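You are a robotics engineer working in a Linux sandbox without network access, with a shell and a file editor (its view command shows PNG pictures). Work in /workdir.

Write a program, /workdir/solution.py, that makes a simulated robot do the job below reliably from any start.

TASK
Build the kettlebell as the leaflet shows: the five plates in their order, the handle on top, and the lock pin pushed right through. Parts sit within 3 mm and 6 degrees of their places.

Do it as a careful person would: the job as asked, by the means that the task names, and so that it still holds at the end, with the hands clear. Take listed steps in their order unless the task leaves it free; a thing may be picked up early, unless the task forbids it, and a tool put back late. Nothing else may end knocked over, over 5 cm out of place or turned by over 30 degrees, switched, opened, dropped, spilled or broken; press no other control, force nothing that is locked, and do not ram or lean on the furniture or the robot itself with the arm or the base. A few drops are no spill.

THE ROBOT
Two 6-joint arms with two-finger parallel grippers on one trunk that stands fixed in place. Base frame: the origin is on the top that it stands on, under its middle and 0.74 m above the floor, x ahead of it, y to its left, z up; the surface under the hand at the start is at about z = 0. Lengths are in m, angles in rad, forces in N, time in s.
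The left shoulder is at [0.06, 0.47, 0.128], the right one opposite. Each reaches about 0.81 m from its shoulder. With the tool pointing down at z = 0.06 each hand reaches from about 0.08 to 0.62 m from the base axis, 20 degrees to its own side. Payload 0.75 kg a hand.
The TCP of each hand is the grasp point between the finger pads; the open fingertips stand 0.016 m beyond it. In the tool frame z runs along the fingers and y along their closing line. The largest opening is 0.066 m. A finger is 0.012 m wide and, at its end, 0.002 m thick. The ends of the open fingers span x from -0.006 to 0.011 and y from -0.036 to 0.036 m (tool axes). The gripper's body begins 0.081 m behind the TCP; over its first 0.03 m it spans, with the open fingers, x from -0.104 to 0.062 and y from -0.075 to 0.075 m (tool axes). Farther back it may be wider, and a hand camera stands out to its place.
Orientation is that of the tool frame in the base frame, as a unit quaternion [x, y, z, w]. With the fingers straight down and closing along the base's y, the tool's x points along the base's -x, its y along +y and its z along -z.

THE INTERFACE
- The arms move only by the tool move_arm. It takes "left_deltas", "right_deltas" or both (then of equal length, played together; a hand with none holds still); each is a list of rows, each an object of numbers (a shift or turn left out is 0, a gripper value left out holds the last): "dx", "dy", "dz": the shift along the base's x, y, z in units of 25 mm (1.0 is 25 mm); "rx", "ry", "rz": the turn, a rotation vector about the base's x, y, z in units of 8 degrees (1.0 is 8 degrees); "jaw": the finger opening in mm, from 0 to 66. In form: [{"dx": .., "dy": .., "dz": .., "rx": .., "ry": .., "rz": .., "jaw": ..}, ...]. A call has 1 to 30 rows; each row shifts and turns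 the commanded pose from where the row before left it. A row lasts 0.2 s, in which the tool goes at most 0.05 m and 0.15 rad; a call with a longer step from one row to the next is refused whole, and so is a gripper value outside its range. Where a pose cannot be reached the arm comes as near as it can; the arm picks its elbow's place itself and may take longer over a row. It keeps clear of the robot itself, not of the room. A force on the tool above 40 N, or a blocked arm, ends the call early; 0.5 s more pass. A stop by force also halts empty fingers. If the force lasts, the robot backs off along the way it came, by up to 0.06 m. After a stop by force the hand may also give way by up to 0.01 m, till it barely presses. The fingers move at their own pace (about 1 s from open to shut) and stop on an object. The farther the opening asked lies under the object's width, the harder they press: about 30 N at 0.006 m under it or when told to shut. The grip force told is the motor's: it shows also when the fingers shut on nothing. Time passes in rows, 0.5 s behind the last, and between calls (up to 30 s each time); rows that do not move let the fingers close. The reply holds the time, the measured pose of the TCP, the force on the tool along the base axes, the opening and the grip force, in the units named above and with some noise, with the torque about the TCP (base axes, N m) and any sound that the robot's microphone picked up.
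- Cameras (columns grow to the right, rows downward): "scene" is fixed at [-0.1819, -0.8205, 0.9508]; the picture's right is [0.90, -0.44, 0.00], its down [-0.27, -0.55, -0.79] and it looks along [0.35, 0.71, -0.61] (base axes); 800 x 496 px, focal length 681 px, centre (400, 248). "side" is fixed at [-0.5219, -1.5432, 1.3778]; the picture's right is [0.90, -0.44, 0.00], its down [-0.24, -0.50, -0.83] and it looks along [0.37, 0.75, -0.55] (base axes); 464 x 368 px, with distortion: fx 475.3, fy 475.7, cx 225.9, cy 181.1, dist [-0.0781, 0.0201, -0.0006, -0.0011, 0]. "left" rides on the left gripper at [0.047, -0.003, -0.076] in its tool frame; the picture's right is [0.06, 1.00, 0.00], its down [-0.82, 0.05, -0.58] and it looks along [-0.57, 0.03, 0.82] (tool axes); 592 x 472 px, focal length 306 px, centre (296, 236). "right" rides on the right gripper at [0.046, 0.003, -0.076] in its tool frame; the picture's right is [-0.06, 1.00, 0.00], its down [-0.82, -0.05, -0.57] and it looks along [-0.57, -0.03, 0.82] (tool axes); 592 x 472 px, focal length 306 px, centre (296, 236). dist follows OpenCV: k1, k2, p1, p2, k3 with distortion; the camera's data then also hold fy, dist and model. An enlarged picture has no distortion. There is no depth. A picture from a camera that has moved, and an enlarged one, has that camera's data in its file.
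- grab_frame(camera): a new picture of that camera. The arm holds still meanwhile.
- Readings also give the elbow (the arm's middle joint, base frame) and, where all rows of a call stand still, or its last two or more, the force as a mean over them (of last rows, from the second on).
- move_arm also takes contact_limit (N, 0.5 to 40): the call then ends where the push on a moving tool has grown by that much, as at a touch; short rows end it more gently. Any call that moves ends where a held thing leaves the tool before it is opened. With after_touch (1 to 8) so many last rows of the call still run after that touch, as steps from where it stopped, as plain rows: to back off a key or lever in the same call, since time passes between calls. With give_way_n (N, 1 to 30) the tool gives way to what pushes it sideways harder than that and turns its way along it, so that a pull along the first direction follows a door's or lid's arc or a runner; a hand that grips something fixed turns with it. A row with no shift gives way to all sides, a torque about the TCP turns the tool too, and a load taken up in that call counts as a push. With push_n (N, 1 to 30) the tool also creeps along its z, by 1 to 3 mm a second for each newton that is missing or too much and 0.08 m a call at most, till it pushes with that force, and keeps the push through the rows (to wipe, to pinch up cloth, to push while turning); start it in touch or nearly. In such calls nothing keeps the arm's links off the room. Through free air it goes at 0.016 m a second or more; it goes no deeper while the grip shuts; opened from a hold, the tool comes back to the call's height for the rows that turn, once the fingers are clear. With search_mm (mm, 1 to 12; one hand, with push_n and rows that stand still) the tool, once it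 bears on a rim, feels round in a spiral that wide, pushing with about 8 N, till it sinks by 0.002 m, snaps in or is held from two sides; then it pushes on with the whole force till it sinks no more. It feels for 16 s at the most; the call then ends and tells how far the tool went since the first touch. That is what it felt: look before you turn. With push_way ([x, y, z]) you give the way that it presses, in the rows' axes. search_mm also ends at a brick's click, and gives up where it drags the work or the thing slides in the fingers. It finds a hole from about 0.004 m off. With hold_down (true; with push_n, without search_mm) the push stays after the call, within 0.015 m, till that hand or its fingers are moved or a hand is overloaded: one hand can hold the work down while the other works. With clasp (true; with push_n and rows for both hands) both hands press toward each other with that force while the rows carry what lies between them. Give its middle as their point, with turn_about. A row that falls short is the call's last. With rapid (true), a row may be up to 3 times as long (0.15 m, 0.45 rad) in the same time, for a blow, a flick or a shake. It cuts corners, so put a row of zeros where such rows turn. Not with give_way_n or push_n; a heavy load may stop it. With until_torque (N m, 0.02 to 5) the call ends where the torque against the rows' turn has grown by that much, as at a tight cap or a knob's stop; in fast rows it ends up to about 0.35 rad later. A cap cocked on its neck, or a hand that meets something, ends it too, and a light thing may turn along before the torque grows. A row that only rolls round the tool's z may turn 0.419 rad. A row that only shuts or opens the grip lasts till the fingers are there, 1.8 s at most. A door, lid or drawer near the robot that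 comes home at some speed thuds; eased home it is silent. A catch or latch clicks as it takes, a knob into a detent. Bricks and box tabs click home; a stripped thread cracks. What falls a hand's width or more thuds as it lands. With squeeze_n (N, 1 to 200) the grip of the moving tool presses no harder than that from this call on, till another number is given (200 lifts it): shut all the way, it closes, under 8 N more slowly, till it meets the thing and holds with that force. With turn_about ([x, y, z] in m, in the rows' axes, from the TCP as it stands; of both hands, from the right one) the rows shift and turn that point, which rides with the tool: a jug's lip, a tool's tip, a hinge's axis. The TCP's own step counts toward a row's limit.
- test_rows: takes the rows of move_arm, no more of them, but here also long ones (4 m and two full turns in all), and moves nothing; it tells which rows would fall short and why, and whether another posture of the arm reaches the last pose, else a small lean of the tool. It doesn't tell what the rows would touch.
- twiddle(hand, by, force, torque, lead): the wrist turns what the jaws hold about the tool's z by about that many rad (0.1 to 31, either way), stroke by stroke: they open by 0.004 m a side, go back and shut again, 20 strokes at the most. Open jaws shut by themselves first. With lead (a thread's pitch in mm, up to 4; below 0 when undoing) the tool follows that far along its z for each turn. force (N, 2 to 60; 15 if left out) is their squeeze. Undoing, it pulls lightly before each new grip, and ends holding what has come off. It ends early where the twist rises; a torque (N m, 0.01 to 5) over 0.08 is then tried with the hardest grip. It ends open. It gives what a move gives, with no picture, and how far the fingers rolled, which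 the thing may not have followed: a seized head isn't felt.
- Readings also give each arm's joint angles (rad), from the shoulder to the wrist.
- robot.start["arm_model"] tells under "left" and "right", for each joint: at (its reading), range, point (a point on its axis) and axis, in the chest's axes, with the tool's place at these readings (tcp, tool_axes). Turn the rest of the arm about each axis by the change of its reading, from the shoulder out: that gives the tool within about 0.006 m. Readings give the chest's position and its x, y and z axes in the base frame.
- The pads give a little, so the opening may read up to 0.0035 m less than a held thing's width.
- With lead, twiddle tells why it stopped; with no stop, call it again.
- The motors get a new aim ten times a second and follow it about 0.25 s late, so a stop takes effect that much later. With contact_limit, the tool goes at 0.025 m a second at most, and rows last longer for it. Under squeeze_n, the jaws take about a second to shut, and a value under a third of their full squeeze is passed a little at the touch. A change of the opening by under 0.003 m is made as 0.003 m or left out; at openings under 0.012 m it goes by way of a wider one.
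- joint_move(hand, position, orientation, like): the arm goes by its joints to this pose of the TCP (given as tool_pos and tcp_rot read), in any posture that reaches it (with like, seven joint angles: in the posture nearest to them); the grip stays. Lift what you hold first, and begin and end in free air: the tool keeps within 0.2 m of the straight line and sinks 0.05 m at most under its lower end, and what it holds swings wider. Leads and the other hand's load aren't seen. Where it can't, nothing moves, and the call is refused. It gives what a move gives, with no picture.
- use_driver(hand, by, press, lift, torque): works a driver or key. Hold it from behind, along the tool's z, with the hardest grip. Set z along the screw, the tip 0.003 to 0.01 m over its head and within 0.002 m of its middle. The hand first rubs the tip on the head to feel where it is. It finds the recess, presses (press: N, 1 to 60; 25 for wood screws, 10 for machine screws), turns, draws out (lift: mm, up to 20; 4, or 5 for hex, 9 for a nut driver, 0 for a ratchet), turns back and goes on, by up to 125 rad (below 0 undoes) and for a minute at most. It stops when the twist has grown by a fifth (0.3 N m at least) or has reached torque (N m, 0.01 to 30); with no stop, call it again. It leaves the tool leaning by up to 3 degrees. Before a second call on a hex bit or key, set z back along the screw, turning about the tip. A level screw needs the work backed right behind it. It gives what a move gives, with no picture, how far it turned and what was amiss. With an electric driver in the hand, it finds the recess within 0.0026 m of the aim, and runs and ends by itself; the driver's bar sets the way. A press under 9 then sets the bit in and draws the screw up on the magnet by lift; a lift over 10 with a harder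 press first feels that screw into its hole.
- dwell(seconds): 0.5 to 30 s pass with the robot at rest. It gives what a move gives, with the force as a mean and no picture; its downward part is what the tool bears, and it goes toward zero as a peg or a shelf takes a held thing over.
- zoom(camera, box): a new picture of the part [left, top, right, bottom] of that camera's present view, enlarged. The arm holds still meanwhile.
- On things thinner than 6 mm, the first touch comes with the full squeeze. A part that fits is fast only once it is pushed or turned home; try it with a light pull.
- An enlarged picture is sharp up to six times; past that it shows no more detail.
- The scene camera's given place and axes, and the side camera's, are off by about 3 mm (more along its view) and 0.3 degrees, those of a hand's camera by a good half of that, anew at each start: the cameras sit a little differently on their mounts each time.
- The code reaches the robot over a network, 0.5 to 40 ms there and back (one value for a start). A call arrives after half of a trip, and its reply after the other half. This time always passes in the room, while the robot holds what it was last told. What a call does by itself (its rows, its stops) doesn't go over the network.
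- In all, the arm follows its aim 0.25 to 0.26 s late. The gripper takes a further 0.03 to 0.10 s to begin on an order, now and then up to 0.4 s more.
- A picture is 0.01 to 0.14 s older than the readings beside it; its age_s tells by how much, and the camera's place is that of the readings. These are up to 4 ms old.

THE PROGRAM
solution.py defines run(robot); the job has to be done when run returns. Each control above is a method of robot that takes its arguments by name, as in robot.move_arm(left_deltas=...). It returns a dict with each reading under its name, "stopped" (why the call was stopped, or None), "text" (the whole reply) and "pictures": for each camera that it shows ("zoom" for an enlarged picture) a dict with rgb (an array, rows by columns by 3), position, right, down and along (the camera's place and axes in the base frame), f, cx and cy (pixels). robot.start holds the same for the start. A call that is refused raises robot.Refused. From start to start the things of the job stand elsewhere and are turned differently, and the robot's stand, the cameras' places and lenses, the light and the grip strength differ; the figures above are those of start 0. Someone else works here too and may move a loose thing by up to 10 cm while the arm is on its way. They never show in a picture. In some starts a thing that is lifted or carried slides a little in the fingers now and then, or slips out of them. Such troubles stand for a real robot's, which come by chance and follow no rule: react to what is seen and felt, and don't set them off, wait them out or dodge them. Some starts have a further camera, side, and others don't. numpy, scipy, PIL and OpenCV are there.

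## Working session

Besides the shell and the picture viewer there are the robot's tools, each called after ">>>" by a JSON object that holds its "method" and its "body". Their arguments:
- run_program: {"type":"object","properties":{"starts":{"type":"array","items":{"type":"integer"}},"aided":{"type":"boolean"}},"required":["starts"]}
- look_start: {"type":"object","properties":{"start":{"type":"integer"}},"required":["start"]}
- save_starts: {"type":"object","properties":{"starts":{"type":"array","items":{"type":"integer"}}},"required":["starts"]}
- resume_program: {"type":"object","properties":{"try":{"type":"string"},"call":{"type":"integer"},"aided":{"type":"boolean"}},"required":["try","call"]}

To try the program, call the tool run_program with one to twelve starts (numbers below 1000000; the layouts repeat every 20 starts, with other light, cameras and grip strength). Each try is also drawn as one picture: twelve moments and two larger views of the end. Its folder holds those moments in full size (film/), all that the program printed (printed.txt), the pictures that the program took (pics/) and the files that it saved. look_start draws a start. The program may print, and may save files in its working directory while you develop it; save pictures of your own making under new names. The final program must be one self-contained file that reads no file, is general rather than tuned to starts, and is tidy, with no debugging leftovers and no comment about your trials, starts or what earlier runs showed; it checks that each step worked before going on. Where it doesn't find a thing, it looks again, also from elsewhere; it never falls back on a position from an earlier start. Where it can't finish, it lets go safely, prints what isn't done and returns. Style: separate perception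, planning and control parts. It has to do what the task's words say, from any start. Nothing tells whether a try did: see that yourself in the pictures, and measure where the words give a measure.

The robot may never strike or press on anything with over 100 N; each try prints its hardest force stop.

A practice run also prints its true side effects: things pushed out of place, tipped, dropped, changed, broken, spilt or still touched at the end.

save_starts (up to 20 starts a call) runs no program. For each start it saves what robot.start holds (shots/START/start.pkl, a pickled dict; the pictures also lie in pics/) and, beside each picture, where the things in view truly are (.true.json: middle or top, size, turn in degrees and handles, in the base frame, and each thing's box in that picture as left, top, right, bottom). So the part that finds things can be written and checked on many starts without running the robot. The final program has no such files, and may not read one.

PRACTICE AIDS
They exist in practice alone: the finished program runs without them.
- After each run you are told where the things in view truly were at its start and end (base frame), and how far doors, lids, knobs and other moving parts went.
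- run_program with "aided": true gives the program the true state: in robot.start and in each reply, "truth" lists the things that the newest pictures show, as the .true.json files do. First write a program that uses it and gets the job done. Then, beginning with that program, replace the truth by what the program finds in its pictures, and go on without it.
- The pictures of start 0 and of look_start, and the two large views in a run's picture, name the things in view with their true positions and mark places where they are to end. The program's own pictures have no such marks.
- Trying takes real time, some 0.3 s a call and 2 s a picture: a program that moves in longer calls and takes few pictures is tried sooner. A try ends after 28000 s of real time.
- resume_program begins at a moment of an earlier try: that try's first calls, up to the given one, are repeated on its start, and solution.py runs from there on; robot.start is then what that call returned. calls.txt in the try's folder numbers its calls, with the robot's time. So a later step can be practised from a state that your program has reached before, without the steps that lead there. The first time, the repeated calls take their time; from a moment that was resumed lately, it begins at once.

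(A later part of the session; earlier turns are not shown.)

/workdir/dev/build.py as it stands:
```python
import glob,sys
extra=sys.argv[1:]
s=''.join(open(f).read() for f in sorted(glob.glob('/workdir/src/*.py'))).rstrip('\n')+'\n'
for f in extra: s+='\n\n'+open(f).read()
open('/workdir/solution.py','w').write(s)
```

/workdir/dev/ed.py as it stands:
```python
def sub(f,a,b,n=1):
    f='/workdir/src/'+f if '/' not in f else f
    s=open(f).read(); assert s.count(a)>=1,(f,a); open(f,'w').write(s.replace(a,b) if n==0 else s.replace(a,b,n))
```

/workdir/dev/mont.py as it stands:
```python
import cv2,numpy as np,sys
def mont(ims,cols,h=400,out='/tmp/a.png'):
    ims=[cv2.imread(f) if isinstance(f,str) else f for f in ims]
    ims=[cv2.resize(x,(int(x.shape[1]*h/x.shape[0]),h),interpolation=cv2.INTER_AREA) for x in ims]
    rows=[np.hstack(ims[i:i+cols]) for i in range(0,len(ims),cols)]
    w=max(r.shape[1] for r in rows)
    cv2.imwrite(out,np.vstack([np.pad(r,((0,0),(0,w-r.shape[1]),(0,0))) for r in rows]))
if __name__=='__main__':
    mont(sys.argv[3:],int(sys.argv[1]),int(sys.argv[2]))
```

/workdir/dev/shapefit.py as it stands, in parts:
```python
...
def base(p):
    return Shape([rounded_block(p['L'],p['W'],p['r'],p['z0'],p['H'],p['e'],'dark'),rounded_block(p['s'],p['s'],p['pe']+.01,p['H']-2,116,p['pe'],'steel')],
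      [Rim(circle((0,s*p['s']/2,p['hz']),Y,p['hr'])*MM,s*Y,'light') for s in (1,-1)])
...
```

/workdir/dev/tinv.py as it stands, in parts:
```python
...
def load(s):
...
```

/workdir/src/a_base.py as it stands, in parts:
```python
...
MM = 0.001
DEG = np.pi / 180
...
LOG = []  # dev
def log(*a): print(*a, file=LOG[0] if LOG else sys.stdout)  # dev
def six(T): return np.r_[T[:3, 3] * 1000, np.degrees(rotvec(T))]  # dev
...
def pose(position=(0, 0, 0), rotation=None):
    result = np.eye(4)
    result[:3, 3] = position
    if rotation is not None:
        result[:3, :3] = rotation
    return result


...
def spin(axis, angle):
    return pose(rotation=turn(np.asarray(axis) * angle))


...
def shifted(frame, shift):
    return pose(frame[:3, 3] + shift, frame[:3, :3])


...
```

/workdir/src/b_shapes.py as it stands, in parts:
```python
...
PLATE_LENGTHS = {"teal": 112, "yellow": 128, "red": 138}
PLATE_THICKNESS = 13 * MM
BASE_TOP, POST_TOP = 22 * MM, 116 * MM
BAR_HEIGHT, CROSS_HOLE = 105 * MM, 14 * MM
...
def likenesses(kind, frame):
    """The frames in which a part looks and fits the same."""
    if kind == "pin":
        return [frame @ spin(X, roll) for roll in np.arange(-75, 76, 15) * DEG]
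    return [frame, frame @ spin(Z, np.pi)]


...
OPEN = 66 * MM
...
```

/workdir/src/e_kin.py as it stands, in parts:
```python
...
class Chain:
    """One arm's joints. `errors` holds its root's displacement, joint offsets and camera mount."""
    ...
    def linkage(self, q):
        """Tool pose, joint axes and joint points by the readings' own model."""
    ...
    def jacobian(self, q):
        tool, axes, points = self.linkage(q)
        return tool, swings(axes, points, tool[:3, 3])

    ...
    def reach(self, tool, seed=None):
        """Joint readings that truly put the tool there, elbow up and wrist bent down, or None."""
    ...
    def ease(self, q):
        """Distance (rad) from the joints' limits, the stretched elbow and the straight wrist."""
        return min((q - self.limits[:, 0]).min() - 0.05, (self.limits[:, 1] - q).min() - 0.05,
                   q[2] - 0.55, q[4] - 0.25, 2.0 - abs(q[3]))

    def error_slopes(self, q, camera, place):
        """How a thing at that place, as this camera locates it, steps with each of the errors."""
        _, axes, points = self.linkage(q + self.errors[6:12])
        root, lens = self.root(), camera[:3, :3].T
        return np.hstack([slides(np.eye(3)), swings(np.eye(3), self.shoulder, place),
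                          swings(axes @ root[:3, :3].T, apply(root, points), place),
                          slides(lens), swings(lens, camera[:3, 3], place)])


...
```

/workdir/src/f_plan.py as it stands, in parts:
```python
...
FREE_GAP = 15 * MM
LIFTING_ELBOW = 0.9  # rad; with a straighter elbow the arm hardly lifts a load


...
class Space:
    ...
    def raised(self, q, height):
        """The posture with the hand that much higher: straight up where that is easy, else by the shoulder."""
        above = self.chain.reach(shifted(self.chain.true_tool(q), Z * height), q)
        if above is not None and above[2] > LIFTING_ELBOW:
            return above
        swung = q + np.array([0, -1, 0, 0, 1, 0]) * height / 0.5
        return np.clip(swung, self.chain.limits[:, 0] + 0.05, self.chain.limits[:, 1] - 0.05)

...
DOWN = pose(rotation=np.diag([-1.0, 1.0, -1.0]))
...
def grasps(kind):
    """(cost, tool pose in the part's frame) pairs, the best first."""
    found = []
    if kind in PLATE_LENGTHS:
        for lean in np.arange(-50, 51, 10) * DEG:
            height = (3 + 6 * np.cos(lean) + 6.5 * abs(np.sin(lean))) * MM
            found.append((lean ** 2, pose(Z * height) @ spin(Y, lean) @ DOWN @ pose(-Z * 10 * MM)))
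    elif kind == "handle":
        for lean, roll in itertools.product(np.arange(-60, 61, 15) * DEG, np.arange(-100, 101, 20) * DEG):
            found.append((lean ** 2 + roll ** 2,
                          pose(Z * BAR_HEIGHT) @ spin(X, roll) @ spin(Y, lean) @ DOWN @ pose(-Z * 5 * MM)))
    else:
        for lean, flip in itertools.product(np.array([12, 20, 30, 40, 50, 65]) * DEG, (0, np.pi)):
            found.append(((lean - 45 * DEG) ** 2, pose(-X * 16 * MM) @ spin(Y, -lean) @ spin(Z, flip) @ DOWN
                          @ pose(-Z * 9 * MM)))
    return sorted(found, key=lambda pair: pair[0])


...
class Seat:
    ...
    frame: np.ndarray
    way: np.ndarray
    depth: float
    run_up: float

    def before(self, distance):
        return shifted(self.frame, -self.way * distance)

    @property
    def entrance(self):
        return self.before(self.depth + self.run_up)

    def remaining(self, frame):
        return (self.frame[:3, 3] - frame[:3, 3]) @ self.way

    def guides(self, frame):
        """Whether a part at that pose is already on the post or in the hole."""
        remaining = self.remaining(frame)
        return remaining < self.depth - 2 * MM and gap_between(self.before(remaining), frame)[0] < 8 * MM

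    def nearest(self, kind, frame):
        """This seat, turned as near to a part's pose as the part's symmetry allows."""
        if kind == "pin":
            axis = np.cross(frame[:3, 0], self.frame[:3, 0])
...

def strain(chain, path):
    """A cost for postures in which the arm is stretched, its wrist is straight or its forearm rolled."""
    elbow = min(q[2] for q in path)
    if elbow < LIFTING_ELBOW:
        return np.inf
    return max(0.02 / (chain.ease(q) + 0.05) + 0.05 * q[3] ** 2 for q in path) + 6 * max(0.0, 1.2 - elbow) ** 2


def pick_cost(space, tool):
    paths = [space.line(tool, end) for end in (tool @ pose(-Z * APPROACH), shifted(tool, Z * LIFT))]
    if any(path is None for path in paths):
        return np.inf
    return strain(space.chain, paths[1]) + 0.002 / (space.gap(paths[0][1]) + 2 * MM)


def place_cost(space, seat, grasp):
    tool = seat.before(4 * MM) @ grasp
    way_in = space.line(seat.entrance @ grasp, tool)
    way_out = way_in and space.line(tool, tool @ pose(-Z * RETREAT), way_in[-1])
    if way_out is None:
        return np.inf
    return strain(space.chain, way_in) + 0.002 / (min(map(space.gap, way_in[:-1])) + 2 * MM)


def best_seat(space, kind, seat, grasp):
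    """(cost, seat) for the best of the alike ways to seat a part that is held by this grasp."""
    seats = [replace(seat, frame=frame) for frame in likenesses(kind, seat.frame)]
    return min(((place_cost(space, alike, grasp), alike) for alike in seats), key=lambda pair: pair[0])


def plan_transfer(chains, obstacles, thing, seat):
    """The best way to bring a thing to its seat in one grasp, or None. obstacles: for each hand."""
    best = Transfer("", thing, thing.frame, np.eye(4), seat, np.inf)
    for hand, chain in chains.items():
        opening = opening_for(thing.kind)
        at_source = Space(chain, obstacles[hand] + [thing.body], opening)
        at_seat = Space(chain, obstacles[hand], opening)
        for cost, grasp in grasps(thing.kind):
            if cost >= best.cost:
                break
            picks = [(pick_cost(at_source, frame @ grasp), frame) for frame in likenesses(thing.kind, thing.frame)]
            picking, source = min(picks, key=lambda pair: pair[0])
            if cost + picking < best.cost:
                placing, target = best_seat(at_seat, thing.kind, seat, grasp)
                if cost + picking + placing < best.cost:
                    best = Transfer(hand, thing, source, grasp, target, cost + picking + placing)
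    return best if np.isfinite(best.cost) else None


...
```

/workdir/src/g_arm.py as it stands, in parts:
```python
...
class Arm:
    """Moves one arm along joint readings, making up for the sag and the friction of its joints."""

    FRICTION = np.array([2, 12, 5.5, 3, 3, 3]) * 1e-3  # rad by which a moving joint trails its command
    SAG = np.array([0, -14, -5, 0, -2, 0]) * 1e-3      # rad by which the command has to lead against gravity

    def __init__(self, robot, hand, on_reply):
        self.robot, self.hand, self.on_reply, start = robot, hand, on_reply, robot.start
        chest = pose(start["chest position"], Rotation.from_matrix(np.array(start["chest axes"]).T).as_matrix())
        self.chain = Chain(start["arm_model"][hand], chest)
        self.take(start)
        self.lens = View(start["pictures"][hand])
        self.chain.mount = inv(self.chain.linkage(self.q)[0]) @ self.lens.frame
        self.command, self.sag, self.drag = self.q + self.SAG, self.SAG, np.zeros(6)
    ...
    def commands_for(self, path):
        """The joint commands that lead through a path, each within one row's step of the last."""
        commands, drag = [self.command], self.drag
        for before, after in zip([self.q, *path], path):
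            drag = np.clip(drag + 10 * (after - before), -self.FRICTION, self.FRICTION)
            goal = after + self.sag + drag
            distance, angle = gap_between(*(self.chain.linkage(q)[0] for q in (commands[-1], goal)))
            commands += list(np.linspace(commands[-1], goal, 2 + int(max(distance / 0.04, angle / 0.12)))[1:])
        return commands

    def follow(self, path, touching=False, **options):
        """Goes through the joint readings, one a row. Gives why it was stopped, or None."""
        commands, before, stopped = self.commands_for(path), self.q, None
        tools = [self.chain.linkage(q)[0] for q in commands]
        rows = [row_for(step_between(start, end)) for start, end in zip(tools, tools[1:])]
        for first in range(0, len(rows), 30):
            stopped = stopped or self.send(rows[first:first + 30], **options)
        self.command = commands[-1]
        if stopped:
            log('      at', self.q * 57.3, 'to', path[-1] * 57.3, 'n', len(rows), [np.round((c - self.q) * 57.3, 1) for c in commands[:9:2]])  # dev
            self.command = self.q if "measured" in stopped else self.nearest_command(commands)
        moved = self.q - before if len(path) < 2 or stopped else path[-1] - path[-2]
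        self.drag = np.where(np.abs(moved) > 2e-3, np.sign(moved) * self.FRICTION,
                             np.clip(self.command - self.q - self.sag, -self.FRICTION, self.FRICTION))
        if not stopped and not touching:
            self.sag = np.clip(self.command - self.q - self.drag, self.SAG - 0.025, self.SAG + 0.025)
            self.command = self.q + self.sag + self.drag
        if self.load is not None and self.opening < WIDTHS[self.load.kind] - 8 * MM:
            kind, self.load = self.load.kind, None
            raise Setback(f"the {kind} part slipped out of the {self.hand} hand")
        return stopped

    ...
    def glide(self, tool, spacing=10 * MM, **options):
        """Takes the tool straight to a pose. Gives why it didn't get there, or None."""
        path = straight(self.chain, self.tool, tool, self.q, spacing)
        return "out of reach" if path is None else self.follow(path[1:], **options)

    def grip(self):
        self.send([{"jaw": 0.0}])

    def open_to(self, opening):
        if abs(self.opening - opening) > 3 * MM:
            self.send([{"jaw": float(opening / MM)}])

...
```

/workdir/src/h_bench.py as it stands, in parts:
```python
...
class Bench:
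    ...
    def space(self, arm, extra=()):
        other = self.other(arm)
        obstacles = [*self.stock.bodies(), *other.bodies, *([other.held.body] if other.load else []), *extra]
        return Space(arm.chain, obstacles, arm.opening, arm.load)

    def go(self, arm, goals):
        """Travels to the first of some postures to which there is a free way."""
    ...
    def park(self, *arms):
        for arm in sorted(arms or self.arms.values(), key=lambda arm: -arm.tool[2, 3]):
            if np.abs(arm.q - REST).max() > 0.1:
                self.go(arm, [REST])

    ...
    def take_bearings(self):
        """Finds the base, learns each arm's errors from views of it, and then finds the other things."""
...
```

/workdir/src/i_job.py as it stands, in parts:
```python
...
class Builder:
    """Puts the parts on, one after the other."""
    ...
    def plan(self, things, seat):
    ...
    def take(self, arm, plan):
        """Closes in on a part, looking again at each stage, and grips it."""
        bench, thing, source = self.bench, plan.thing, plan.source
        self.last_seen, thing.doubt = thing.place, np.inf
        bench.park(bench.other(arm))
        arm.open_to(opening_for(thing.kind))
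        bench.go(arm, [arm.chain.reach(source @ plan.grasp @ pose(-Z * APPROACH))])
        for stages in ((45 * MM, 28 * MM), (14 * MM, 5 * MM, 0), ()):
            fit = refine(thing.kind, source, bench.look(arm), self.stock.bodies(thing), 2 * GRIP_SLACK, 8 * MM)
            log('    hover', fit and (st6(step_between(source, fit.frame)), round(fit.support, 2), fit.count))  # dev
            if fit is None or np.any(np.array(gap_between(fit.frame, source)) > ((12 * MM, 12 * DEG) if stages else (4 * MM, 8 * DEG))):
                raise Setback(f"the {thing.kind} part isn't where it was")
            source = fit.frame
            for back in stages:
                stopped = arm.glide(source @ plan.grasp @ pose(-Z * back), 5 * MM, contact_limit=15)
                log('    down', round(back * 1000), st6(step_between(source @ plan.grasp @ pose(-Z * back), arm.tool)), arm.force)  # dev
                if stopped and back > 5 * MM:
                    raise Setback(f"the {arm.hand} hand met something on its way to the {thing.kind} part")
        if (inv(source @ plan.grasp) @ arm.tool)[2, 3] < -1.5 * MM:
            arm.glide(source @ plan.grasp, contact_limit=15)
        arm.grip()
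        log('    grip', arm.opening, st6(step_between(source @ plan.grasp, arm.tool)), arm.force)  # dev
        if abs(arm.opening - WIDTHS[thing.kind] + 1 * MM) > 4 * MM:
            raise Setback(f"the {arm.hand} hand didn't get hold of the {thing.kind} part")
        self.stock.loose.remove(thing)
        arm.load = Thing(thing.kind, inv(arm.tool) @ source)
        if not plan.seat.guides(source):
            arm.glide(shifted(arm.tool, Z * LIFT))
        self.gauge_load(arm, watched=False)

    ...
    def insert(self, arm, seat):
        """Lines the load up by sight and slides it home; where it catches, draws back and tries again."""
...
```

```bash
cd /workdir && export OMP_NUM_THREADS=1; cat > /tmp/d.py <<'E'
exec(open('/workdir/dev/lib.py').read())
np.set_printoptions(precision=0,suppress=True,linewidth=200)
st=pickle.load(open(f'shots/4/start.pkl','rb'))
D=pickle.load(open(f'runs/020_start4/log.pkl','rb'))
F=np.array([3,20,8,3,4.5,2])*1e-3
for i in range(0,len(D),4):
    h=D[i][0]; ch=Chain(st['arm_model'][h],pose(st['chest position']))
    L=np.array([(d[3]-d[4]-F*np.sign(d[6])) for d in D[i:i+4]]); J=ch.jacobian(D[i][4])[1]
    print(h[0],D[i][2],D[i][4]/DEG,'mean',L.mean(0)*1000,'sd',L.std(0)*1000,'cart',J@L.mean(0)*1000)
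E
python3 /tmp/d.py
```

```text
l 0 [ 58. -12. 105.  29.  56. -15.] mean [  5.  -4. -11. -10.  -4.   8.] sd [3. 5. 5. 4. 4. 4.] cart [  0.  -2.   5.  -9. -13.   2.]
l 0 [ 70. -36. 132. -31.  61.  18.] mean [  6.   6.   1. -17.  -4.  21.] sd [2. 7. 2. 3. 1. 2.] cart [  1.  -1.  -0.  -4. -10.   7.]
l 0 [ 56.   8.  81. -13.  63.   0.] mean [  2.  -8. -13.  -9.   2.   6.] sd [3. 4. 8. 5. 5. 5.] cart [  1.  -0.   9. -13. -16.   4.]
l 0 [ 66.  21.  69.   1.  95. -44.] mean [  6. -15.  -0. -10.  -9.   2.] sd [2. 2. 5. 2. 5. 3.] cart [ -0.  -1.   7. -18. -19.  -4.]
l 0 [ 70.  18.  64. -23. 103. -14.] mean [  2. -12.   2.  -9.  -4.   8.] sd [1. 5. 4. 0. 3. 1.] cart [  0.   1.   5. -12. -15.   5.]
l 0 [ 52.  18.  71. -16.  92. -41.] mean [  6. -13.  -3. -11.  -7.   7.] sd [1. 1. 4. 3. 1. 3.] cart [  0.  -1.   7. -12. -24.  -1.]
l 0 [ 90. -39. 130. -38.  60.   3.] mean [  4.   8.   3. -21.  -5.  23.] sd [ 3. 10.  2.  2.  2.  5.] cart [  2.  -2.  -1.  -5. -10.   8.]
l 0 [63. 10. 80. 17. 87. -3.] mean [  3.  -7. -12.  -6.   3.  -2.] sd [1. 4. 8. 2. 5. 3.] cart [  0.  -1.   6. -13. -13.  -5.]
l 0 [ 55.  28.  51. -26.  86. -22.] mean [  3. -14.  -6. -15.  -4.   7.] sd [1. 3. 5. 3. 4. 1.] cart [  1.   1.  11. -15. -26.   5.]
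l 0 [ 65.  24.  62. -29.  84. -19.] mean [  2. -11.  -9. -13.   1.   7.] sd [0. 4. 6. 1. 5. 3.] cart [  1.   0.  10. -15. -21.   6.]
r 0 [54. 14. 74. -0. 51. 34.] mean [  5.  -6.  -0. -18.  -4.  12.] sd [2. 4. 8. 2. 5. 3.] cart [  0.  -0.   4.   2. -14.  -5.]
r 0 [ 75.  11.  86. -25.  92. -23.] mean [ 13.  -6.  27. -24. -32.  30.] sd [2. 2. 3. 1. 3. 2.] cart [ -0.   2.  -4.  14. -31.   2.]
r 0 [48. -9. 99. -2. 63.  2.] mean [ 17.   0.  15. -36. -26.  37.] sd [2. 5. 3. 4. 2. 6.] cart [  1.   2.  -3.  -5. -22. -15.]
r 0 [ 55. -20. 116.   4.  71.  33.] mean [ 13.  11.  12. -16. -17.  16.] sd [2. 8. 2. 2. 4. 3.] cart [  0.   1.  -7. -13.  -7.  -2.]
r 0 [ 61. -32. 115.  -6.  71. -37.] mean [ 32. -13.  40. -43. -42.  51.] sd [ 4. 10.  2.  5.  1.  6.] cart [ -1.   1.  -7.   7. -28. -15.]
r 0 [54. 26. 69. 19. 67. 36.] mean [ 2. -9.  5. -7. -6. -1.] sd [ 3.  8. 12.  4.  5.  6.] cart [  0.  -1.   3.   4. -11.   1.]
r 0 [ 44. -28. 128.  40.  48.  23.] mean [  5.  13.   7.   1. -11. -14.] sd [1. 6. 4. 3. 2. 5.] cart [  0.   1.  -6. -10.  -2.   7.]
r 0 [ 65.  17.  81. -20.  74. -17.] mean [ 13. -17.  29. -35. -33.  35.] sd [2. 1. 5. 3. 5. 1.] cart [ -0.   1.   2.  16. -39.  -4.]
r 0 [ 43. -17. 119.  33.  51. -14.] mean [ 13.  -1.  14. -25. -29.  21.] sd [ 3.  8.  2.  5.  3. 10.] cart [  1.  -0.  -5. -11. -14. -13.]
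r 0 [ 69. -17. 111. -20.  69.   0.] mean [ 21.  -5.  34. -42. -27.  53.] sd [1. 8. 1. 3. 2. 1.] cart [ -0.  -0.  -6.   4. -28. -15.]
l 0.62 [ 68.   4.  93. -27.  52. -12.] mean [  0. -19. -16. -25.  -6.  13.] sd [3. 3. 4. 3. 2. 6.] cart [  4.  -1.  18. -35. -33.   4.]
l 0.62 [ 79.  27.  52. -14. 110. -31.] mean [ -0. -30.  -2. -12. -11.  -2.] sd [2. 7. 7. 2. 5. 2.] cart [  2.   1.  14. -39. -20.  -1.]
l 0.62 [ 64.  -8. 103. -18.  54. -12.] mean [  1. -13. -10. -21. -14.  14.] sd [1. 1. 2. 3. 1. 4.] cart [  3.  -2.  12. -30. -29.   5.]
l 0.62 [ 50.  32.  49.   6. 103.   9.] mean [ -1. -12. -36.  -1.  12.  -4.] sd [2. 6. 5. 1. 5. 2.] cart [  2.  -1.  16. -27. -25.  -4.]
l 0.62 [ 70. -11.  99.  -6.  69.  57.] mean [ -9. -13.  -8.   3. -13. -10.] sd [1. 1. 4. 2. 5. 3.] cart [  3.  -1.   9. -30. -11.  -1.]
l 0.62 [ 63.  -0.  97. -26.  90.  21.] mean [ -4.  -8.  -8. -14.  -6.   6.] sd [2. 3. 3. 2. 4. 3.] cart [  4.   0.   6. -15. -23.   5.]
l 0.62 [ 55.  -7.  97. -20.  61.  -3.] mean [ -2. -11.  -9. -14. -16.   7.] sd [2. 3. 7. 3. 6. 1.] cart [  3.  -1.  11. -25. -30.   2.]
l 0.62 [ 69. -31. 123.  -2.  70.  18.] mean [ -3.   0.  -4.  -5. -18.   1.] sd [5. 6. 4. 5. 2. 5.] cart [  3.  -3.   3. -19. -12.   2.]
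l 0.62 [ 71. -35. 133. -31.  56. -14.] mean [ -2.   6.   2. -25. -24.  18.] sd [2. 5. 2. 2. 1. 4.] cart [  4.  -3.   2. -15. -21.   1.]
l 0.62 [ 48. -34. 127.  12.  56. -16.] mean [  3.  -3.  -6.  -9. -21.   7.] sd [3. 4. 1. 6. 1. 5.] cart [  4.  -3.   5. -17. -23.   6.]
```

```bash
cd /workdir && export OMP_NUM_THREADS=1 && cat > /tmp/e.py <<'E'
import sys; sys.path.insert(0,'/workdir/dev')
from ed import sub
sub('b_shapes.py','''PLATE_THICKNESS = 13 * MM
''','''MASSES = {"teal": 0.49, "yellow": 0.57, "red": 0.62, "handle": 0.45, "pin": 0.05}  # kg
PLATE_THICKNESS = 13 * MM
''')
sub('e_kin.py','''    def error_slopes(''','''    def moment(self, q, mass):
        """What the arm and a load of that mass weigh on the shoulder, in kg m."""
        tool, _, points = self.linkage(q)
        radii = np.linalg.norm((np.array([points[2], points[4], tool[:3, 3]]) - self.shoulder)[:, :2], axis=1)
        return radii @ (0.8, 0.76, 0.4 + mass)

    def error_slopes(''')
sub('f_plan.py','''LIFTING_ELBOW = 0.9  # rad; with a straighter elbow the arm hardly lifts a load
''','''MOST_MOMENT = 1.16  # kg m that a shoulder lifts
''')
sub('f_plan.py','above[2] > LIFTING_ELBOW','above[2] > 0.9')
sub('f_plan.py','''def strain(chain, path):
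    """A cost for postures in which the arm is stretched, its wrist is straight or its forearm rolled."""
    elbow = min(q[2] for q in path)
    if elbow < LIFTING_ELBOW:
        return np.inf
    return max(0.02 / (chain.ease(q) + 0.05) + 0.05 * q[3] ** 2 for q in path) + 6 * max(0.0, 1.2 - elbow) ** 2
''','''def strain(chain, path, mass):
    """A cost for postures in which the arm is stretched or laden, its wrist is straight or its forearm rolled."""
    spare = MOST_MOMENT - max(chain.moment(q, mass) for q in (path[0], path[-1]))
    awkward = max(0.02 / (chain.ease(q) + 0.05) + 0.05 * q[3] ** 2 + max(0.0, 1.1 - q[2]) ** 2 * 3 for q in path)
    return awkward + 40 * max(0.0, 0.1 - spare) ** 2 if spare > 0 else np.inf
''')
sub('f_plan.py','def pick_cost(space, tool):','def pick_cost(space, kind, tool):')
sub('f_plan.py','strain(space.chain, paths[1])','strain(space.chain, paths[1], MASSES[kind])')
sub('f_plan.py','def place_cost(space, seat, grasp):','def place_cost(space, kind, seat, grasp):')
sub('f_plan.py','strain(space.chain, way_in)','strain(space.chain, way_in, MASSES[kind])')
sub('f_plan.py','place_cost(space, alike, grasp)','place_cost(space, kind, alike, grasp)')
sub('f_plan.py','''            picks = [(pick_cost(at_source, frame @ grasp), frame) for frame in likenesses(thing.kind, thing.frame)]
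''','''            picks = [(pick_cost(at_source, thing.kind, frame @ grasp), frame)
                     for frame in likenesses(thing.kind, thing.frame)]
''')
sub('f_plan.py','np.arange(-50, 51, 10) * DEG','np.arange(-48, 49, 8) * DEG')
sub('g_arm.py','''    FRICTION = np.array([2, 12, 5.5, 3, 3, 3]) * 1e-3  # rad by which a moving joint trails its command
    SAG = np.array([0, -14, -5, 0, -2, 0]) * 1e-3      # rad by which the command has to lead against gravity
''','''    SAG = np.array([0, -14, -5, 0, -2, 0]) * 1e-3  # rad by which the command has to lead against gravity
''')
sub('g_arm.py','''    @property
    def bodies(self):''','''    @property
    def friction(self):
        """The angles by which moving joints trail their commands."""
        moment = self.chain.moment(self.q, MASSES[self.load.kind] if self.load else 0.0)
        return np.array([2.5, 10 + 14 * moment, 7.5, 3, 4.5, 2]) * 1e-3

    @property
    def bodies(self):''')
sub('g_arm.py','''        commands, drag = [self.command], self.drag
''','''        commands, drag, friction = [self.command], self.drag, self.friction
''')
sub('g_arm.py','-self.FRICTION, self.FRICTION)\n            goal','-friction, friction)\n            goal')
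sub('g_arm.py','self.FRICTION','self.friction',0)
sub('g_arm.py','self.SAG - 0.025, self.SAG + 0.025','self.SAG - 0.04, self.SAG + 0.04')
sub('i_job.py','''                stopped = arm.glide(source @ plan.grasp @ pose(-Z * back), 5 * MM, contact_limit=15)
''','''                stopped = arm.glide(source @ plan.grasp @ pose(-Z * back), 5 * MM, contact_limit=25)
''')
E
python3 /tmp/e.py; (timeout 560 python3 dev/tplan.py 0 > /tmp/p0.txt 2>&1 &) ; timeout 560 python3 dev/tplan.py 1 > /tmp/p1.txt 2>&1; sleep 15; cat /tmp/p0.txt /tmp/p1.txt | sort -n | sed -E 's/ e[0-9]+\/[0-9]+//g'; python3 dev/build.py
```

```text
0 [0.35 0.13] | te l 0.38 t8 | ye l 0.35 t0 | re l 0.34 t0 | ye RELAY[0.32 0.  ] r 0.60 t16 | te l 0.35 t0 | ha r 1.47 t48 | pi r 0.48 t48 10s
1 [ 0.35 -0.02] | te r 0.43 t8 | ye r 0.42 t8 | re l 0.70 t24 | ye l 0.58 t24 | te l 0.53 t16 | ha r 0.46 t25 | pi r 0.56 t30 11s
2 [ 0.3  -0.02] | te r 0.39 t8 | ye r 0.36 t8 | re l 0.48 t16 | ye l 0.44 t16 | te l 0.47 t16 | ha r 0.38 t15 | pi r 0.60 t20 11s
3 [0.35 0.03] | te l 0.40 t8 | ye l 0.38 t8 | re l 0.40 t8 | ye r 0.67 t24 | te r 0.54 t24 | ha r 0.73 t30 | pi r 0.51 t33 12s
4 [0.35 0.13] | te l 0.41 t8 | ye l 0.35 t0 | re l 0.34 t0 | yellow NONE [0.46 0.01] | te l 0.41 t8 | ha r 1.40 t48 | pi r 0.48 t48 18s
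5 [0.3  0.08] | te l 0.38 t8 | ye l 0.34 t0 | re l 0.42 t8 | ye r 0.88 t32 | te l 0.35 t0 | ha r 0.72 t36 | pi r 0.48 t33 9s
6 [0.3  0.03] | te l 0.38 t8 | ye l 0.36 t0 | re l 0.36 t0 | ye r 0.47 t16 | te r 0.45 t16 | ha r 0.55 t30 | pi r 0.50 t33 11s
7 [0.2  0.08] | te l 0.40 t8 | ye l 0.34 t0 | re l 0.35 t0 | ye r 0.57 t24 | te r 0.52 t16 | ha r 0.57 t30 | pi r 1.06 t12 7s
8 [0.25 0.08] | te l 0.39 t8 | ye l 0.35 t0 | re l 0.34 t0 | ye r 0.70 t24 | te r 0.56 t24 | ha r 0.67 t30 | pi r 0.59 t25 10s
9 [0.35 0.13] | te l 0.39 t8 | ye l 0.35 t0 | re l 0.34 t0 | ye l 1.05 t32 | te l 0.35 t0 | ha r 1.44 t48 | pi r 0.48 t48 7s
10 [0.3  0.03] | te l 0.39 t8 | ye l 0.36 t0 | re l 0.36 t0 | ye r 0.52 t16 | te r 0.45 t16 | ha r 0.56 t30 | pi r 0.50 t33 6s
11 [0.35 0.13] | te l 0.38 t8 | ye l 0.34 t0 | re l 0.34 t0 | ye RELAY[0.35 0.  ] r 0.81 t16 | te l 0.35 t0 | ha r 2.38 t62 | pi r 0.48 t48 9s
12 [0.35 0.13] | te l 0.38 t8 | ye l 0.35 t0 | re l 0.34 t0 | ye l 0.84 t16 | te l 0.35 t0 | ha l 1.05 t36 | pi r 0.48 t48 6s
13 [0.25 0.08] | te l 0.39 t8 | ye l 0.34 t0 | re l 0.58 t8 | ye l 0.39 t8 | te r 0.68 t16 | ha r 0.67 t30 | pi r 0.59 t25 8s
14 [0.35 0.13] | te l 0.39 t8 | ye l 0.35 t0 | re l 0.36 t8 | ye RELAY[0.23 0.  ] r 0.60 t16 | te RELAY[0.26 0.  ] r 0.37 t0 | ha l 0.47 t25 | pi r 0.48 t48 9s
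15 [ 0.35 -0.02] | te r 0.43 t8 | ye r 0.43 t8 | red NONE [0.49 0.04] | ye l 0.58 t24 | te l 0.53 t16 | ha r 0.46 t25 | pi r 0.56 t30 18s
16 [0.3  0.08] | te l 0.38 t8 | ye l 0.35 t0 | re l 0.50 t8 | ye l 0.74 t16 | te l 0.35 t0 | ha r 0.95 t45 | pi r 0.48 t33 9s
17 [0.3  0.03] | te l 0.40 t8 | ye l 0.36 t0 | re l 0.36 t0 | ye r 0.47 t16 | te r 0.45 t16 | ha l 0.50 t25 | pi r 0.50 t33 8s
18 [0.3  0.08] | te l 0.38 t8 | ye l 0.35 t0 | re l 0.34 t0 | ye r 0.94 t32 | te r 0.71 t24 | ha r 0.72 t36 | pi r 0.48 t33 9s
19 [0.35 0.03] | te l 0.41 t8 | ye l 0.38 t8 | re l 0.40 t8 | ye r 0.69 t24 | te l 0.41 t8 | ha r 0.67 t36 | pi r 0.51 t33 9s
```

>>> {"method": "run_program", "body": {"starts": [2,6,17]}}

```text
start 2: the program ran to its end; ended at 864 s after 432 calls; force stops 0; side effects: none; picture: runs/021_start2/film.png
truly, at the start (base frame, m): teal weight plate middle [0.047, 0.135, 0.007], turned 100.0 degrees; yellow weight plate middle [0.303, -0.211, 0.007], turned -75.0 degrees; red weight plate middle [0.399, 0.073, 0.007], turned 100.0 degrees; yellow weight plate middle [0.303, 0.221, 0.007], turned -86.0 degrees; teal weight plate middle [0.177, -0.099, 0.007], turned 57.0 degrees; kettlebell handle middle [0.459, -0.111, 0.06], turned 59.0 degrees; lock pin middle [0.282, -0.35, 0.021], turned -90.0 degrees; kettlebell base middle [0.296, -0.02, 0.058], turned -90.0 degrees; leaflet middle [0.645, 0.04, 0.133], turned -90.0 degrees
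truly, at the end (base frame, m): teal weight plate middle [0.297, -0.02, 0.081], turned 90.0 degrees; yellow weight plate middle [0.296, -0.02, 0.042], turned -90.0 degrees; red weight plate middle [0.296, -0.021, 0.055], turned 90.0 degrees; yellow weight plate middle [0.297, -0.02, 0.068], turned 90.0 degrees; teal weight plate middle [0.297, -0.02, 0.029], turned 90.0 degrees; kettlebell handle middle [0.297, -0.02, 0.147], turned 90.0 degrees; lock pin middle [0.285, -0.02, 0.101], turned -90.0 degrees
Setback: the teal part isn't where it was.
The kettlebell is built.

start 6: the program ran to its end; ended at 789 s after 377 calls; force stops 0; side effects: none; picture: runs/021_start6/film.png
truly, at the start (base frame, m): teal weight plate middle [0.145, 0.083, 0.007], turned -13.0 degrees; yellow weight plate middle [0.3, -0.118, 0.007], turned -125.0 degrees; red weight plate middle [0.466, 0.195, 0.007], turned 87.0 degrees; yellow weight plate middle [0.329, 0.255, 0.007], turned 49.0 degrees; teal weight plate middle [0.117, -0.118, 0.007], turned 51.0 degrees; kettlebell handle middle [0.424, -0.128, 0.06], turned 94.0 degrees; lock pin middle [0.282, -0.3, 0.021], turned -90.0 degrees; kettlebell base middle [0.296, 0.03, 0.058], turned -90.0 degrees; leaflet middle [0.643, 0.119, 0.133], turned -87.0 degrees
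truly, at the end (base frame, m): teal weight plate middle [0.297, 0.029, 0.029], turned 90.0 degrees; yellow weight plate middle [0.296, 0.03, 0.068], turned 90.0 degrees; red weight plate middle [0.296, 0.03, 0.055], turned 90.0 degrees; yellow weight plate middle [0.296, 0.029, 0.042], turned 90.0 degrees; teal weight plate middle [0.297, 0.03, 0.081], turned -90.0 degrees; kettlebell handle middle [0.297, 0.03, 0.147], turned 90.0 degrees; lock pin middle [0.285, 0.03, 0.101], turned -90.0 degrees
The kettlebell is built.

start 17: the program ran to its end; ended at 778 s after 366 calls; force stops 0; side effects: none; picture: runs/021_start17/film.png
truly, at the start (base frame, m): teal weight plate middle [0.075, 0.178, 0.007], turned 75.0 degrees; yellow weight plate middle [0.25, -0.156, 0.007], turned -103.0 degrees; red weight plate middle [0.42, 0.198, 0.007], turned -142.0 degrees; yellow weight plate middle [0.264, 0.272, 0.007], turned 81.0 degrees; teal weight plate middle [0.133, -0.122, 0.007], turned -99.0 degrees; kettlebell handle middle [0.411, -0.015, 0.06], turned 91.0 degrees; lock pin middle [0.282, -0.3, 0.021], turned -90.0 degrees; kettlebell base middle [0.296, 0.03, 0.058], turned -90.0 degrees; leaflet middle [0.621, -0.015, 0.133], turned -88.0 degrees
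truly, at the end (base frame, m): teal weight plate middle [0.296, 0.029, 0.029], turned 90.0 degrees; yellow weight plate middle [0.296, 0.03, 0.068], turned 90.0 degrees; red weight plate middle [0.296, 0.029, 0.055], turned -90.0 degrees; yellow weight plate middle [0.297, 0.029, 0.042], turned 90.0 degrees; teal weight plate middle [0.296, 0.03, 0.081], turned 90.0 degrees; kettlebell handle middle [0.296, 0.03, 0.147], turned 89.0 degrees; lock pin middle [0.285, 0.03, 0.101], turned -90.0 degrees
The kettlebell is built.
```

View /workdir/runs/021_start6/film.png

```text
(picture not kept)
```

```bash
cd /workdir; cp solution.py dev/good_021.py; sed -n '/STEP 5/,$p' runs/021_start6/out.txt | cut -c1-190
```

```text
STEP 5 handle
  plan right 0.55 source [ 425.4 -132.3    0.1    0.2    0.3   93.4] grasp [ -2.5   0.  109.3   0.  150.    0. ] depth 0.029000000000000012
    hover (array([-1.5,  1.3, -2. , -0.4,  0. ,  0. ]), np.float64(1.0), 83)
    down 45 [ 2.  -2.1  1.9  0.1 -0.7  0.1] [1.3 0.1 3.7]
    down 28 [-0.9  0.1 -0.7  0.1  0.1  0. ] [-0.4 -0.3  2.2]
    hover (array([ 0.4, -0.7,  0.5,  0.5, -0.1,  0.1]), np.float64(1.0), 85)
    down 14 [-0.   0.2 -0.  -0.1 -0.  -0.1] [1.5 0.1 2.1]
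    down 5 [ 0.2  0.3 -0.1 -0.3 -0.  -0.1] [1.2 0.1 3.2]
    down 0 [-0.2  0.8  0.   0.   0.1  0.1] [1.7 0.4 2.2]
    hover (array([ 0.2, -1. ,  0.3, -0.1,  0. ,  0. ]), np.float64(1.0), 84)
    grip 0.0245 [-0.3  2.4 -0.1  0.6  0.2 -0.1] [ 1.8 -1.5  6.2]
      sight handle anchor 0.97 31 [-0.7 -0.3  0.3 -0.   0.  -0. ] part 0.93 40 [-0.1  0.1  0.3  0.2  0.  -0.1] sd [1.1 1.5 1.  0.5 0.4 0.3]
    gauge [-0.1  0.1  0.3  0.2  0.  -0.1]
      sight handle anchor 0.00 0 [0. 0. 0. 0. 0. 0.] part 0.93 39 [ 0.   0.3 -0.1  0.2 -0.   0. ] sd [1.1 1.5 1.  0.5 0.4 0.3]
      sight handle anchor 0.98 97 [ 0.4 -0.1  0.1  0.  -0.1  0.2] part 0.92 212 [ 1.5 -1.1  1.3  0.3 -0.2 -0.2] sd [0.7 1.2 0.5 0.4 0.3 0.4]
    gauge [ 1.2 -0.3  1.3  0.3 -0.3 -0.1]
    in 51 22 [-0.8  1.6 -3.6  0.3  0.3 -0.2] [ 0.5  0.3 -3.4] 0.0245
    in 47 18 [-1.6 -0.3 -0.3 -0.1  0.3  0.1] [-0.8 -1.4 -6.3] 0.0245
    in 43 14 [ 2.4  1.5  1.9  0.2 -0.4  0.2] [ 4.3 10.  -0.4] 0.0245
    in 39 10 [-0.   0.1  2.3  0.4 -0.1 -0.3] [ 3.   3.8 -6.9] 0.0245
    in 35 6 [-1.1  1.3  5.   0.5 -0.  -0.3] [ 0.6  0.7 -1.3] 0.0245
      sight handle anchor 0.00 0 [0. 0. 0. 0. 0. 0.] part 0.91 39 [-0.6 -1.2 -1.4 -0.  -0.1  0.1] sd [4.4 2.5 1.  0.5 2.4 0.3]
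      sight handle anchor 0.96 64 [ 0.3 -0.1 -0.1  0.1 -0.1  0.1] part 0.92 228 [ 0.9  0.7  0.7  0.2 -0.1 -0.1] sd [1.  1.  1.  0.3 0.3 0.3]
    gauge [ 0.  -0.6 -1.   0.1 -0.2 -0. ]
    in 31 2 [-1.2  0.3 -0.9  0.3  0.1  0.4] [ 0.1  1.8 -0.1] 0.0245
    in 27 -2 [ 0.6 -2.1 -2.6 -0.3 -0.  -0.1] [ 1.9  2.5 -0.8] 0.0245
    in 23 -6 [ 0.7 -0.9 -1.5 -0.3  0.1 -0.3] [ 1.1  0.9 -1.7] 0.0245
    in 19 -10 [-0.3 -1.1 -2.4 -0.4  0.3 -0.2] [ 4.5  7.3 -1.2] 0.0245
    in 15 -14 [-0.  -0.9 -1.  -0.3  0.2 -0.3] [ 8.1 10.1 -1.6] 0.0245
    in 11 -18 [ 0.3 -0.9  1.3 -0.3  0.1 -0.5] [ 6.3  9.1 -0.3] 0.0245
    in 7 -22 [ 0.1 -1.5  1.  -0.3  0.2 -0.3] [ 6.4 10.9 -2.3] 0.0245
    in 3 -26 [ 0.3 -1.2 -0.1 -0.2  0.2 -0.4] [ 6.  10.1 -1.4] 0.0245
    in -1 -30 [ 0.2 -0.6  0.3  0.   0.1 -0.4] [5.3 9.8 0.5] 0.0245
    in -5 -34 [ 0.4  0.2  4.3  0.2 -0.  -0.1] [ 0.5 -2.3  7.1] 0.0245
      sight handle anchor 0.00 0 [0. 0. 0. 0. 0. 0.] part 1.00 82 [-1.4  0.5 -1.3 -0.1  0.2  0.4] sd [1.  1.4 1.1 1.3 0.3 0.4]
      sight handle anchor 0.93 85 [ 0.1 -0.   0.5  0.2  0.1  0.2] part 0.99 232 [ 1.7 -2.   1.  -0.3 -0.3 -0.4] sd [0.6 0.9 0.5 0.3 0.3 0.3]
  SEATED handle [ 0.4 -0.5 -0.3 -0.2 -0.1 -0. ]
STEP 6 pin
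  inspect pin [ 265.6 -308.2   11.1   -0.    -0.1   -0.1] [(array([ 265.9, -302.4,   11.2,    0. ,   -0.3,   -0.5]), np.float64(5.0))]
  plan right 0.46 source [ 265.9 -302.4   11.2    0.    -0.3   -0.5] grasp [-20.5   0.    7.8   0.  150.    0. ] depth 0.064
    hover (array([-1.9, -1.3,  5.6, -2.1, -8.3, -0.6]), np.float64(0.95), 105)
    down 45 [ 0.  -0.   0.1 -0.2 -0.   0.4] [ 0.4 -0.8  2.8]
    down 28 [-0.2 -0.   0.3 -0.1  0.   0. ] [-1.   1.9  3.3]
    hover (array([ 0.2, -0.1,  0.5, -1.4, -4.4, -0. ]), np.float64(0.98), 119)
    down 14 [ 0.5  1.  -0.4  0.  -0.   0. ] [2.3 0.8 2.6]
    down 5 [-0.6  0.6 -0.5  0.2 -0.   0.1] [-1.3  2.   3.3]
    down 0 [ 0.2  0.1  0.3  0.  -0.2  0.1] [-0.9 -0.1  2.3]
    hover (array([-0.1,  0.4, -0.2, -0.4, -0.3, -0.1]), np.float64(0.94), 127)
    grip 0.0203 [ 0.7 -0.3  0.3  0.5  0.2  0.2] [-2.1 -1.3  7.3]
      sight pin anchor 0.00 0 [0. 0. 0. 0. 0. 0.] part 0.88 78 [ 0.3 -0.1 -0.1 -0.2 -0.   0.5] sd [1.2 1.  1.  3.7 0.5 1. ]
    gauge [ 0.3 -0.1 -0.1 -0.2 -0.   0.5]
      sight pin anchor 0.95 75 [-0.6 -0.4 -0.5  0.1 -0.2  0.1] part 0.92 83 [-0.4  0.1  0.3 -1.  -0.5 -0. ] sd [1.1 1.  1.1 3.6 0.6 0.3]
      sight pin anchor 0.67 211 [-0.7  0.5 -0.1  0.1  0.1  0.5] part 0.95 79 [-1.5 -0.7 -2.2 -0.2  2.3 -0.2] sd [2.6 1.3 1.8 4.2 1.2 0.8]
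    gauge [-0.4  0.2 -0.1 -0.8  0.1  0.2]
    in 73 9 [ 0.8  0.8 -6.5 -0.6 -0.2  0.4] [ 0.  11.4 -0.3] 0.0203
    in 69 5 [ 0.8  0.1  0.6 -0.2  0.2 -0.3] [-0.2  5.  -2. ] 0.0203
      sight pin anchor 0.85 72 [-0.8  0.  -0.4  0.1 -0.3  0.1] part 1.00 88 [-0.3 -0.   0.6 -0.7 -0.1 -0.3] sd [1.1 1.  1.  3.5 0.5 0.3]
      sight pin anchor 0.64 200 [-2.2  0.9  0.1  0.1  0.3  0.3] part 0.95 77 [-4.1 -0.8 -3.  -0.4  2.2 -0.7] sd [2.3 1.2 1.7 4.3 1.1 0.8]
    gauge [-0.8  0.2  0.2 -0.9  0.3 -0.1]
    in 65 1 [-1.5  0.5  2.2 -0.4  0.2 -0.1] [-0.6 10.8 -0.8] 0.0203
    in 61 -3 [-2.   0.9  2.6  0.1  0.2  0. ] [-1.8  8.6 -2.4] 0.0203
    in 57 -7 [-2.9  0.1  1.   0.2  0.1  0. ] [-0.9  6.4  0.6] 0.0203
    in 53 -11 [-1.4  0.9  2.1  0.4  0.  -0.2] [-2.1 -8.3 -1.7] 0.0203
    in 49 -15 [-1.   0.5  1.4  0.2  0.   0.1] [ 0.  -0.8  0.4] 0.0203
    in 39 -25 [-1.   0.3  1.8  0.1  0.   0. ] [-1.8 -9.5 -2.1] 0.0203
    in 29 -35 [-1.5  0.4  2.   0.2  0.   0. ] [-1.7 -7.6 -0.9] 0.0203
    in 19 -45 [-1.2  0.6  1.8  0.2  0.2  0. ] [ -2.8 -10.9  -0.9] 0.0203
    in 9 -55 [-3.4  0.2  1.6  0.3  0.2  0.1] [-2.3 -6.5 -1.7] 0.0203
    in 5 -59 [-4.6  0.3  1.7  0.2  0.2  0. ] [-3.8 -9.2 -2.7] 0.0203
    in 1 -63 [-2.9  0.4  1.6  0.1  0.2  0.1] [-3.3 -7.5 -2.6] 0.0203
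    in -3 -67 [-4.7  0.5  1.3  0.2  0.3  0.1] [ -5.  -12.8  -1.7] 0.0203
    in -7 -71 [-8.2  1.4  0.7  0.2  0.3  0. ] [ -9.  -16.2  -1.8] 0.0203
    in -11 -75 [-12.2   1.5   0.3   0.2   0.7   0. ] [ -9.5 -15.7  -1.8] 0.0203
    in -15 -79 [-16.1   1.7  -0.    0.1   1.    0.2] [-13.6 -12.5   2.5] 0.0203
      sight pin anchor 0.97 149 [-1.   0.  -0.6  0.1  0.7  0.1] part 0.96 43 [ 0.1 -0.9 -0.5  0.4 -0.6 -0.2] sd [1.2 0.4 1.5 4.3 3.4 0.7]
  SEATED pin [-0.8  0.5 -0.3  0.7  0.4 -0.2]
```

```bash
cd /workdir && grep -B6 -A6 SETBACK runs/021_start2/out.txt | cut -c1-220; grep -h SEATED runs/021_*/out.txt | cut -c1-80 | awk '{printf "%s;", $0} END{print ""}' | sed 's/SEATED//g; s/  */ /g'; grep -B4 -A3 SETB runs/017_start9/out.txt | cut -c1-200; tail -n 5 runs/017_start9/out.txt | cut -c1-200
cat > dev/x10.py <<'E'
def run(robot):
    LOG.append(open('out.txt','w',buffering=1))
    b=Builder(robot); bench=b.bench; bench.take_bearings()
    arm=bench.arms['left']; arm.grip(); p=b.stock.base.place
    T=pose(p+(0,.04,.04))@spin(Z,np.pi/2*0)@DOWN
    bench.go(arm,[arm.chain.reach(shifted(T,Z*.1))]); arm.glide(T)
    for k in range(14):
        st=arm.glide(shifted(T,-Y*.006*k),touching=True); log(k,six(arm.tool),arm.force)
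        if st or np.linalg.norm(arm.force)>32: break
    arm.glide(T); arm.glide(shifted(T,Z*.1)); arm.open_to(OPEN); bench.park()
E
python3 dev/build.py dev/x10.py
```

```text
STEP 4 teal
  plan left 0.47 source [ 49.8 131.2   0.5   0.    0.6 -80.3] grasp [ -2.8   0.   20.2   0.  164.    0. ] depth 0.041999999999999996
    hover (array([ 0.7,  1.8, -0.1, -0.4, -0.1, -0. ]), np.float64(1.0), 124)
    down 45 [ 0.4  0.4  0.4 -0.3  0.1 -0. ] [-0.4 -0.3  2.4]
    down 28 [ 0.6 -0.1 -1.6  0.3  0.1  0.4] [-0.1 -1.1  3. ]
    hover None
SETBACK: the teal part isn't where it was.
STEP 4 teal
  inspect teal [ 49.8 131.2   0.5   0.6  -0.   99.7] [(array([  1.9, 191. ,   0.4,  -0.4,   0.3,  97.4]), np.float64(4.0))]
  plan left 0.48 source [  1.9 191.    0.4  -0.3  -0.4 -82.6] grasp [ -2.8   0.   20.2   0.  164.    0. ] depth 0.041999999999999996
    hover (array([ 0.4, -0.6, -0.1,  0.5,  0. , -0.1]), np.float64(0.99), 131)
    down 45 [ 0.8 -0.1 -0.1  0.2  0.2 -0.2] [-1.4 -0.3  3.5]
    down 28 [ 0.7 -0.2  1.1 -0.2 -0.1  0. ] [-0.4 -1.5  3.5]
 teal [-0. -0.4 0.2 0.1 0.2 -0.1]; yellow [ 0.5 -0.6 0.4 0.2 0.1 -0. ]; red [ 0.1 -0.3 0.3 0.1 0.2 -0.2]; yellow [ 0.3 1.3 0.8 0.1 -0.4 -0.3]; teal [ 0.3 0.5 0.3 -0.1 -0.2 0.1]; handle [ 0.7 0.4 -0.7 0.2 0.1 0.4]; pin [-0.3 0.5 -0.5 0.4 -0.2 -0.5]; teal [ 0.5 0.7 0.2 -0.3 -0.1 -0. ]; yellow [ 0.1 0.8 0.3 -0.3 0. -0. ]; red [-0.3 -1.1 0.7 -0.2 0.2 -0.1]; yellow [ 0.3 0.3 0. -0.2 -0.8 0. ]; teal [0.5 0. 0. 0.1 0.1 0.1]; handle [ 0.8 -0.9 -0.6 -0.2 -0.1 -0.2]; pin [-0.4 0.7 -1.1 -2.6 -1.5 -1. ]; teal [ 0.5 -0.4 0.2 0.1 0.1 0.1]; yellow [-0.3 -0.8 0.4 0.2 0. 0. ]; red [-0.4 0. 0.5 0.1 0.2 0. ]; yellow [-0.1 1. 0.5 -0. -0.3 -0. ]; teal [ 0.4 0.3 0.2 -0.2 -0.4 -0.2]; handle [ 0.4 -0.5 -0.3 -0.2 -0.1 -0. ]; pin [-0.8 0.5 -0.3 0.7 0.4 -0.2];
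    up err [  1.  -11.8  14.6  -4.9  -9.2   0.5] [  6.6 -12.4   3.8]
50 0.68 q [61.3 35.7 57.6  2.3 36.8 -2.9] err [ -0.9 -15.3  23.9  14.2  -6.1 -19. ] elbow/wrist r [223.5 523.1] sag [  5.8 -39.   -3.9 -17.8 -20.9  13.5] [  6.3 -12.2   2. ]
    up err [ 0.6 -8.8 -3.6 -8.1  4.4  8.6] [ 4.1 -8.3  0.4]
30 0.66 unreachable
    hover None
```

>>> {"method": "run_program", "body": {"starts": [8]}}

```text
start 8: the program ran to its end; ended at 279 s after 69 calls; force stops 0; side effects: none; picture: runs/022_start8/film.png
truly, at the start (base frame, m): teal weight plate middle [0.133, 0.197, 0.007], turned 25.0 degrees; yellow weight plate middle [0.26, -0.093, 0.007], turned -112.0 degrees; red weight plate middle [0.358, 0.207, 0.007], turned 165.0 degrees; yellow weight plate middle [0.28, 0.341, 0.007], turned 109.0 degrees; teal weight plate middle [0.13, -0.116, 0.007], turned 74.0 degrees; kettlebell handle middle [0.415, -0.127, 0.06], turned 171.0 degrees; lock pin middle [0.232, -0.25, 0.021], turned -90.0 degrees; kettlebell base middle [0.246, 0.08, 0.058], turned -90.0 degrees; leaflet middle [0.562, 0.187, 0.133], turned -89.0 degrees
truly, at the end (base frame, m): teal weight plate middle [0.133, 0.197, 0.007], turned 25.0 degrees; yellow weight plate middle [0.26, -0.093, 0.007], turned -112.0 degrees; red weight plate middle [0.358, 0.207, 0.007], turned 165.0 degrees; yellow weight plate middle [0.28, 0.341, 0.007], turned 109.0 degrees; teal weight plate middle [0.13, -0.116, 0.007], turned 74.0 degrees; kettlebell handle middle [0.415, -0.127, 0.06], turned 171.0 degrees; lock pin middle [0.232, -0.25, 0.021], turned -90.0 degrees; leaflet middle [0.562, 0.187, 0.133], turned -89.0 degrees
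```

```bash
cd /workdir && tail -n 14 runs/022_start8/out.txt | cut -c1-200; grep bearings runs/022_start8/out.txt | cut -c1-100; ls runs/022_start8/film
```

```text
    misfits [1.6 1.7 1.7 1.8 1.4 1.6 2.4 2.2 2.  1.6 2.1 2.6 3.8]
    misfits [1.5 1.2 1.7 1.8 1.4 1.6 2.4 2.2 2.1 1.6 2.1 2.6 3.8]
bearings [247.2  81.3   0.    0.    0.   89.9] [-3.   3.6 -6.4] [('leaflet', array([468.5, 190.4,   4.2,   1.4]), np.float64(36.0)), ('pin', array([ 216.4, -250.2,   16.6,   -2.3]), np.float64(22.0)),
0 [248.3 122.   41.1  -0.3 179.9  -0.2] [-3.6 13.6 13.5]
1 [ 246.8  117.6   40.5   -0.3 -179.8   -0.4] [-6.8 16.8 13.3]
2 [ 246.9  113.6   42.6   -0.6 -179.7   -0.9] [-10.5  21.3  15.9]
3 [247.5 107.   45.3   0.5 179.6   0.4] [-8.2 22.5 19.6]
4 [248.7 101.3  45.6   0.1 179.9   0.2] [-10.4  27.7  20.7]
bearings [247.2  81.3   0.    0.    0.   89.9] [-3.   3.6 -6.4] [('leaflet', array([468.5, 190.4,   
00_0s.png
01_15s.png
02_35s.png
03_50s.png
04_73s.png
05_90s.png
06_117s.png
07_139s.png
08_185s.png
09_220s.png
10_257s.png
11_279s.png
```

```bash
cd /workdir && python3 dev/mont.py 3 400 runs/022_start8/film/00_0s.png runs/022_start8/film/10_257s.png runs/022_start8/film/11_279s.png
```

```text
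(no output)
```

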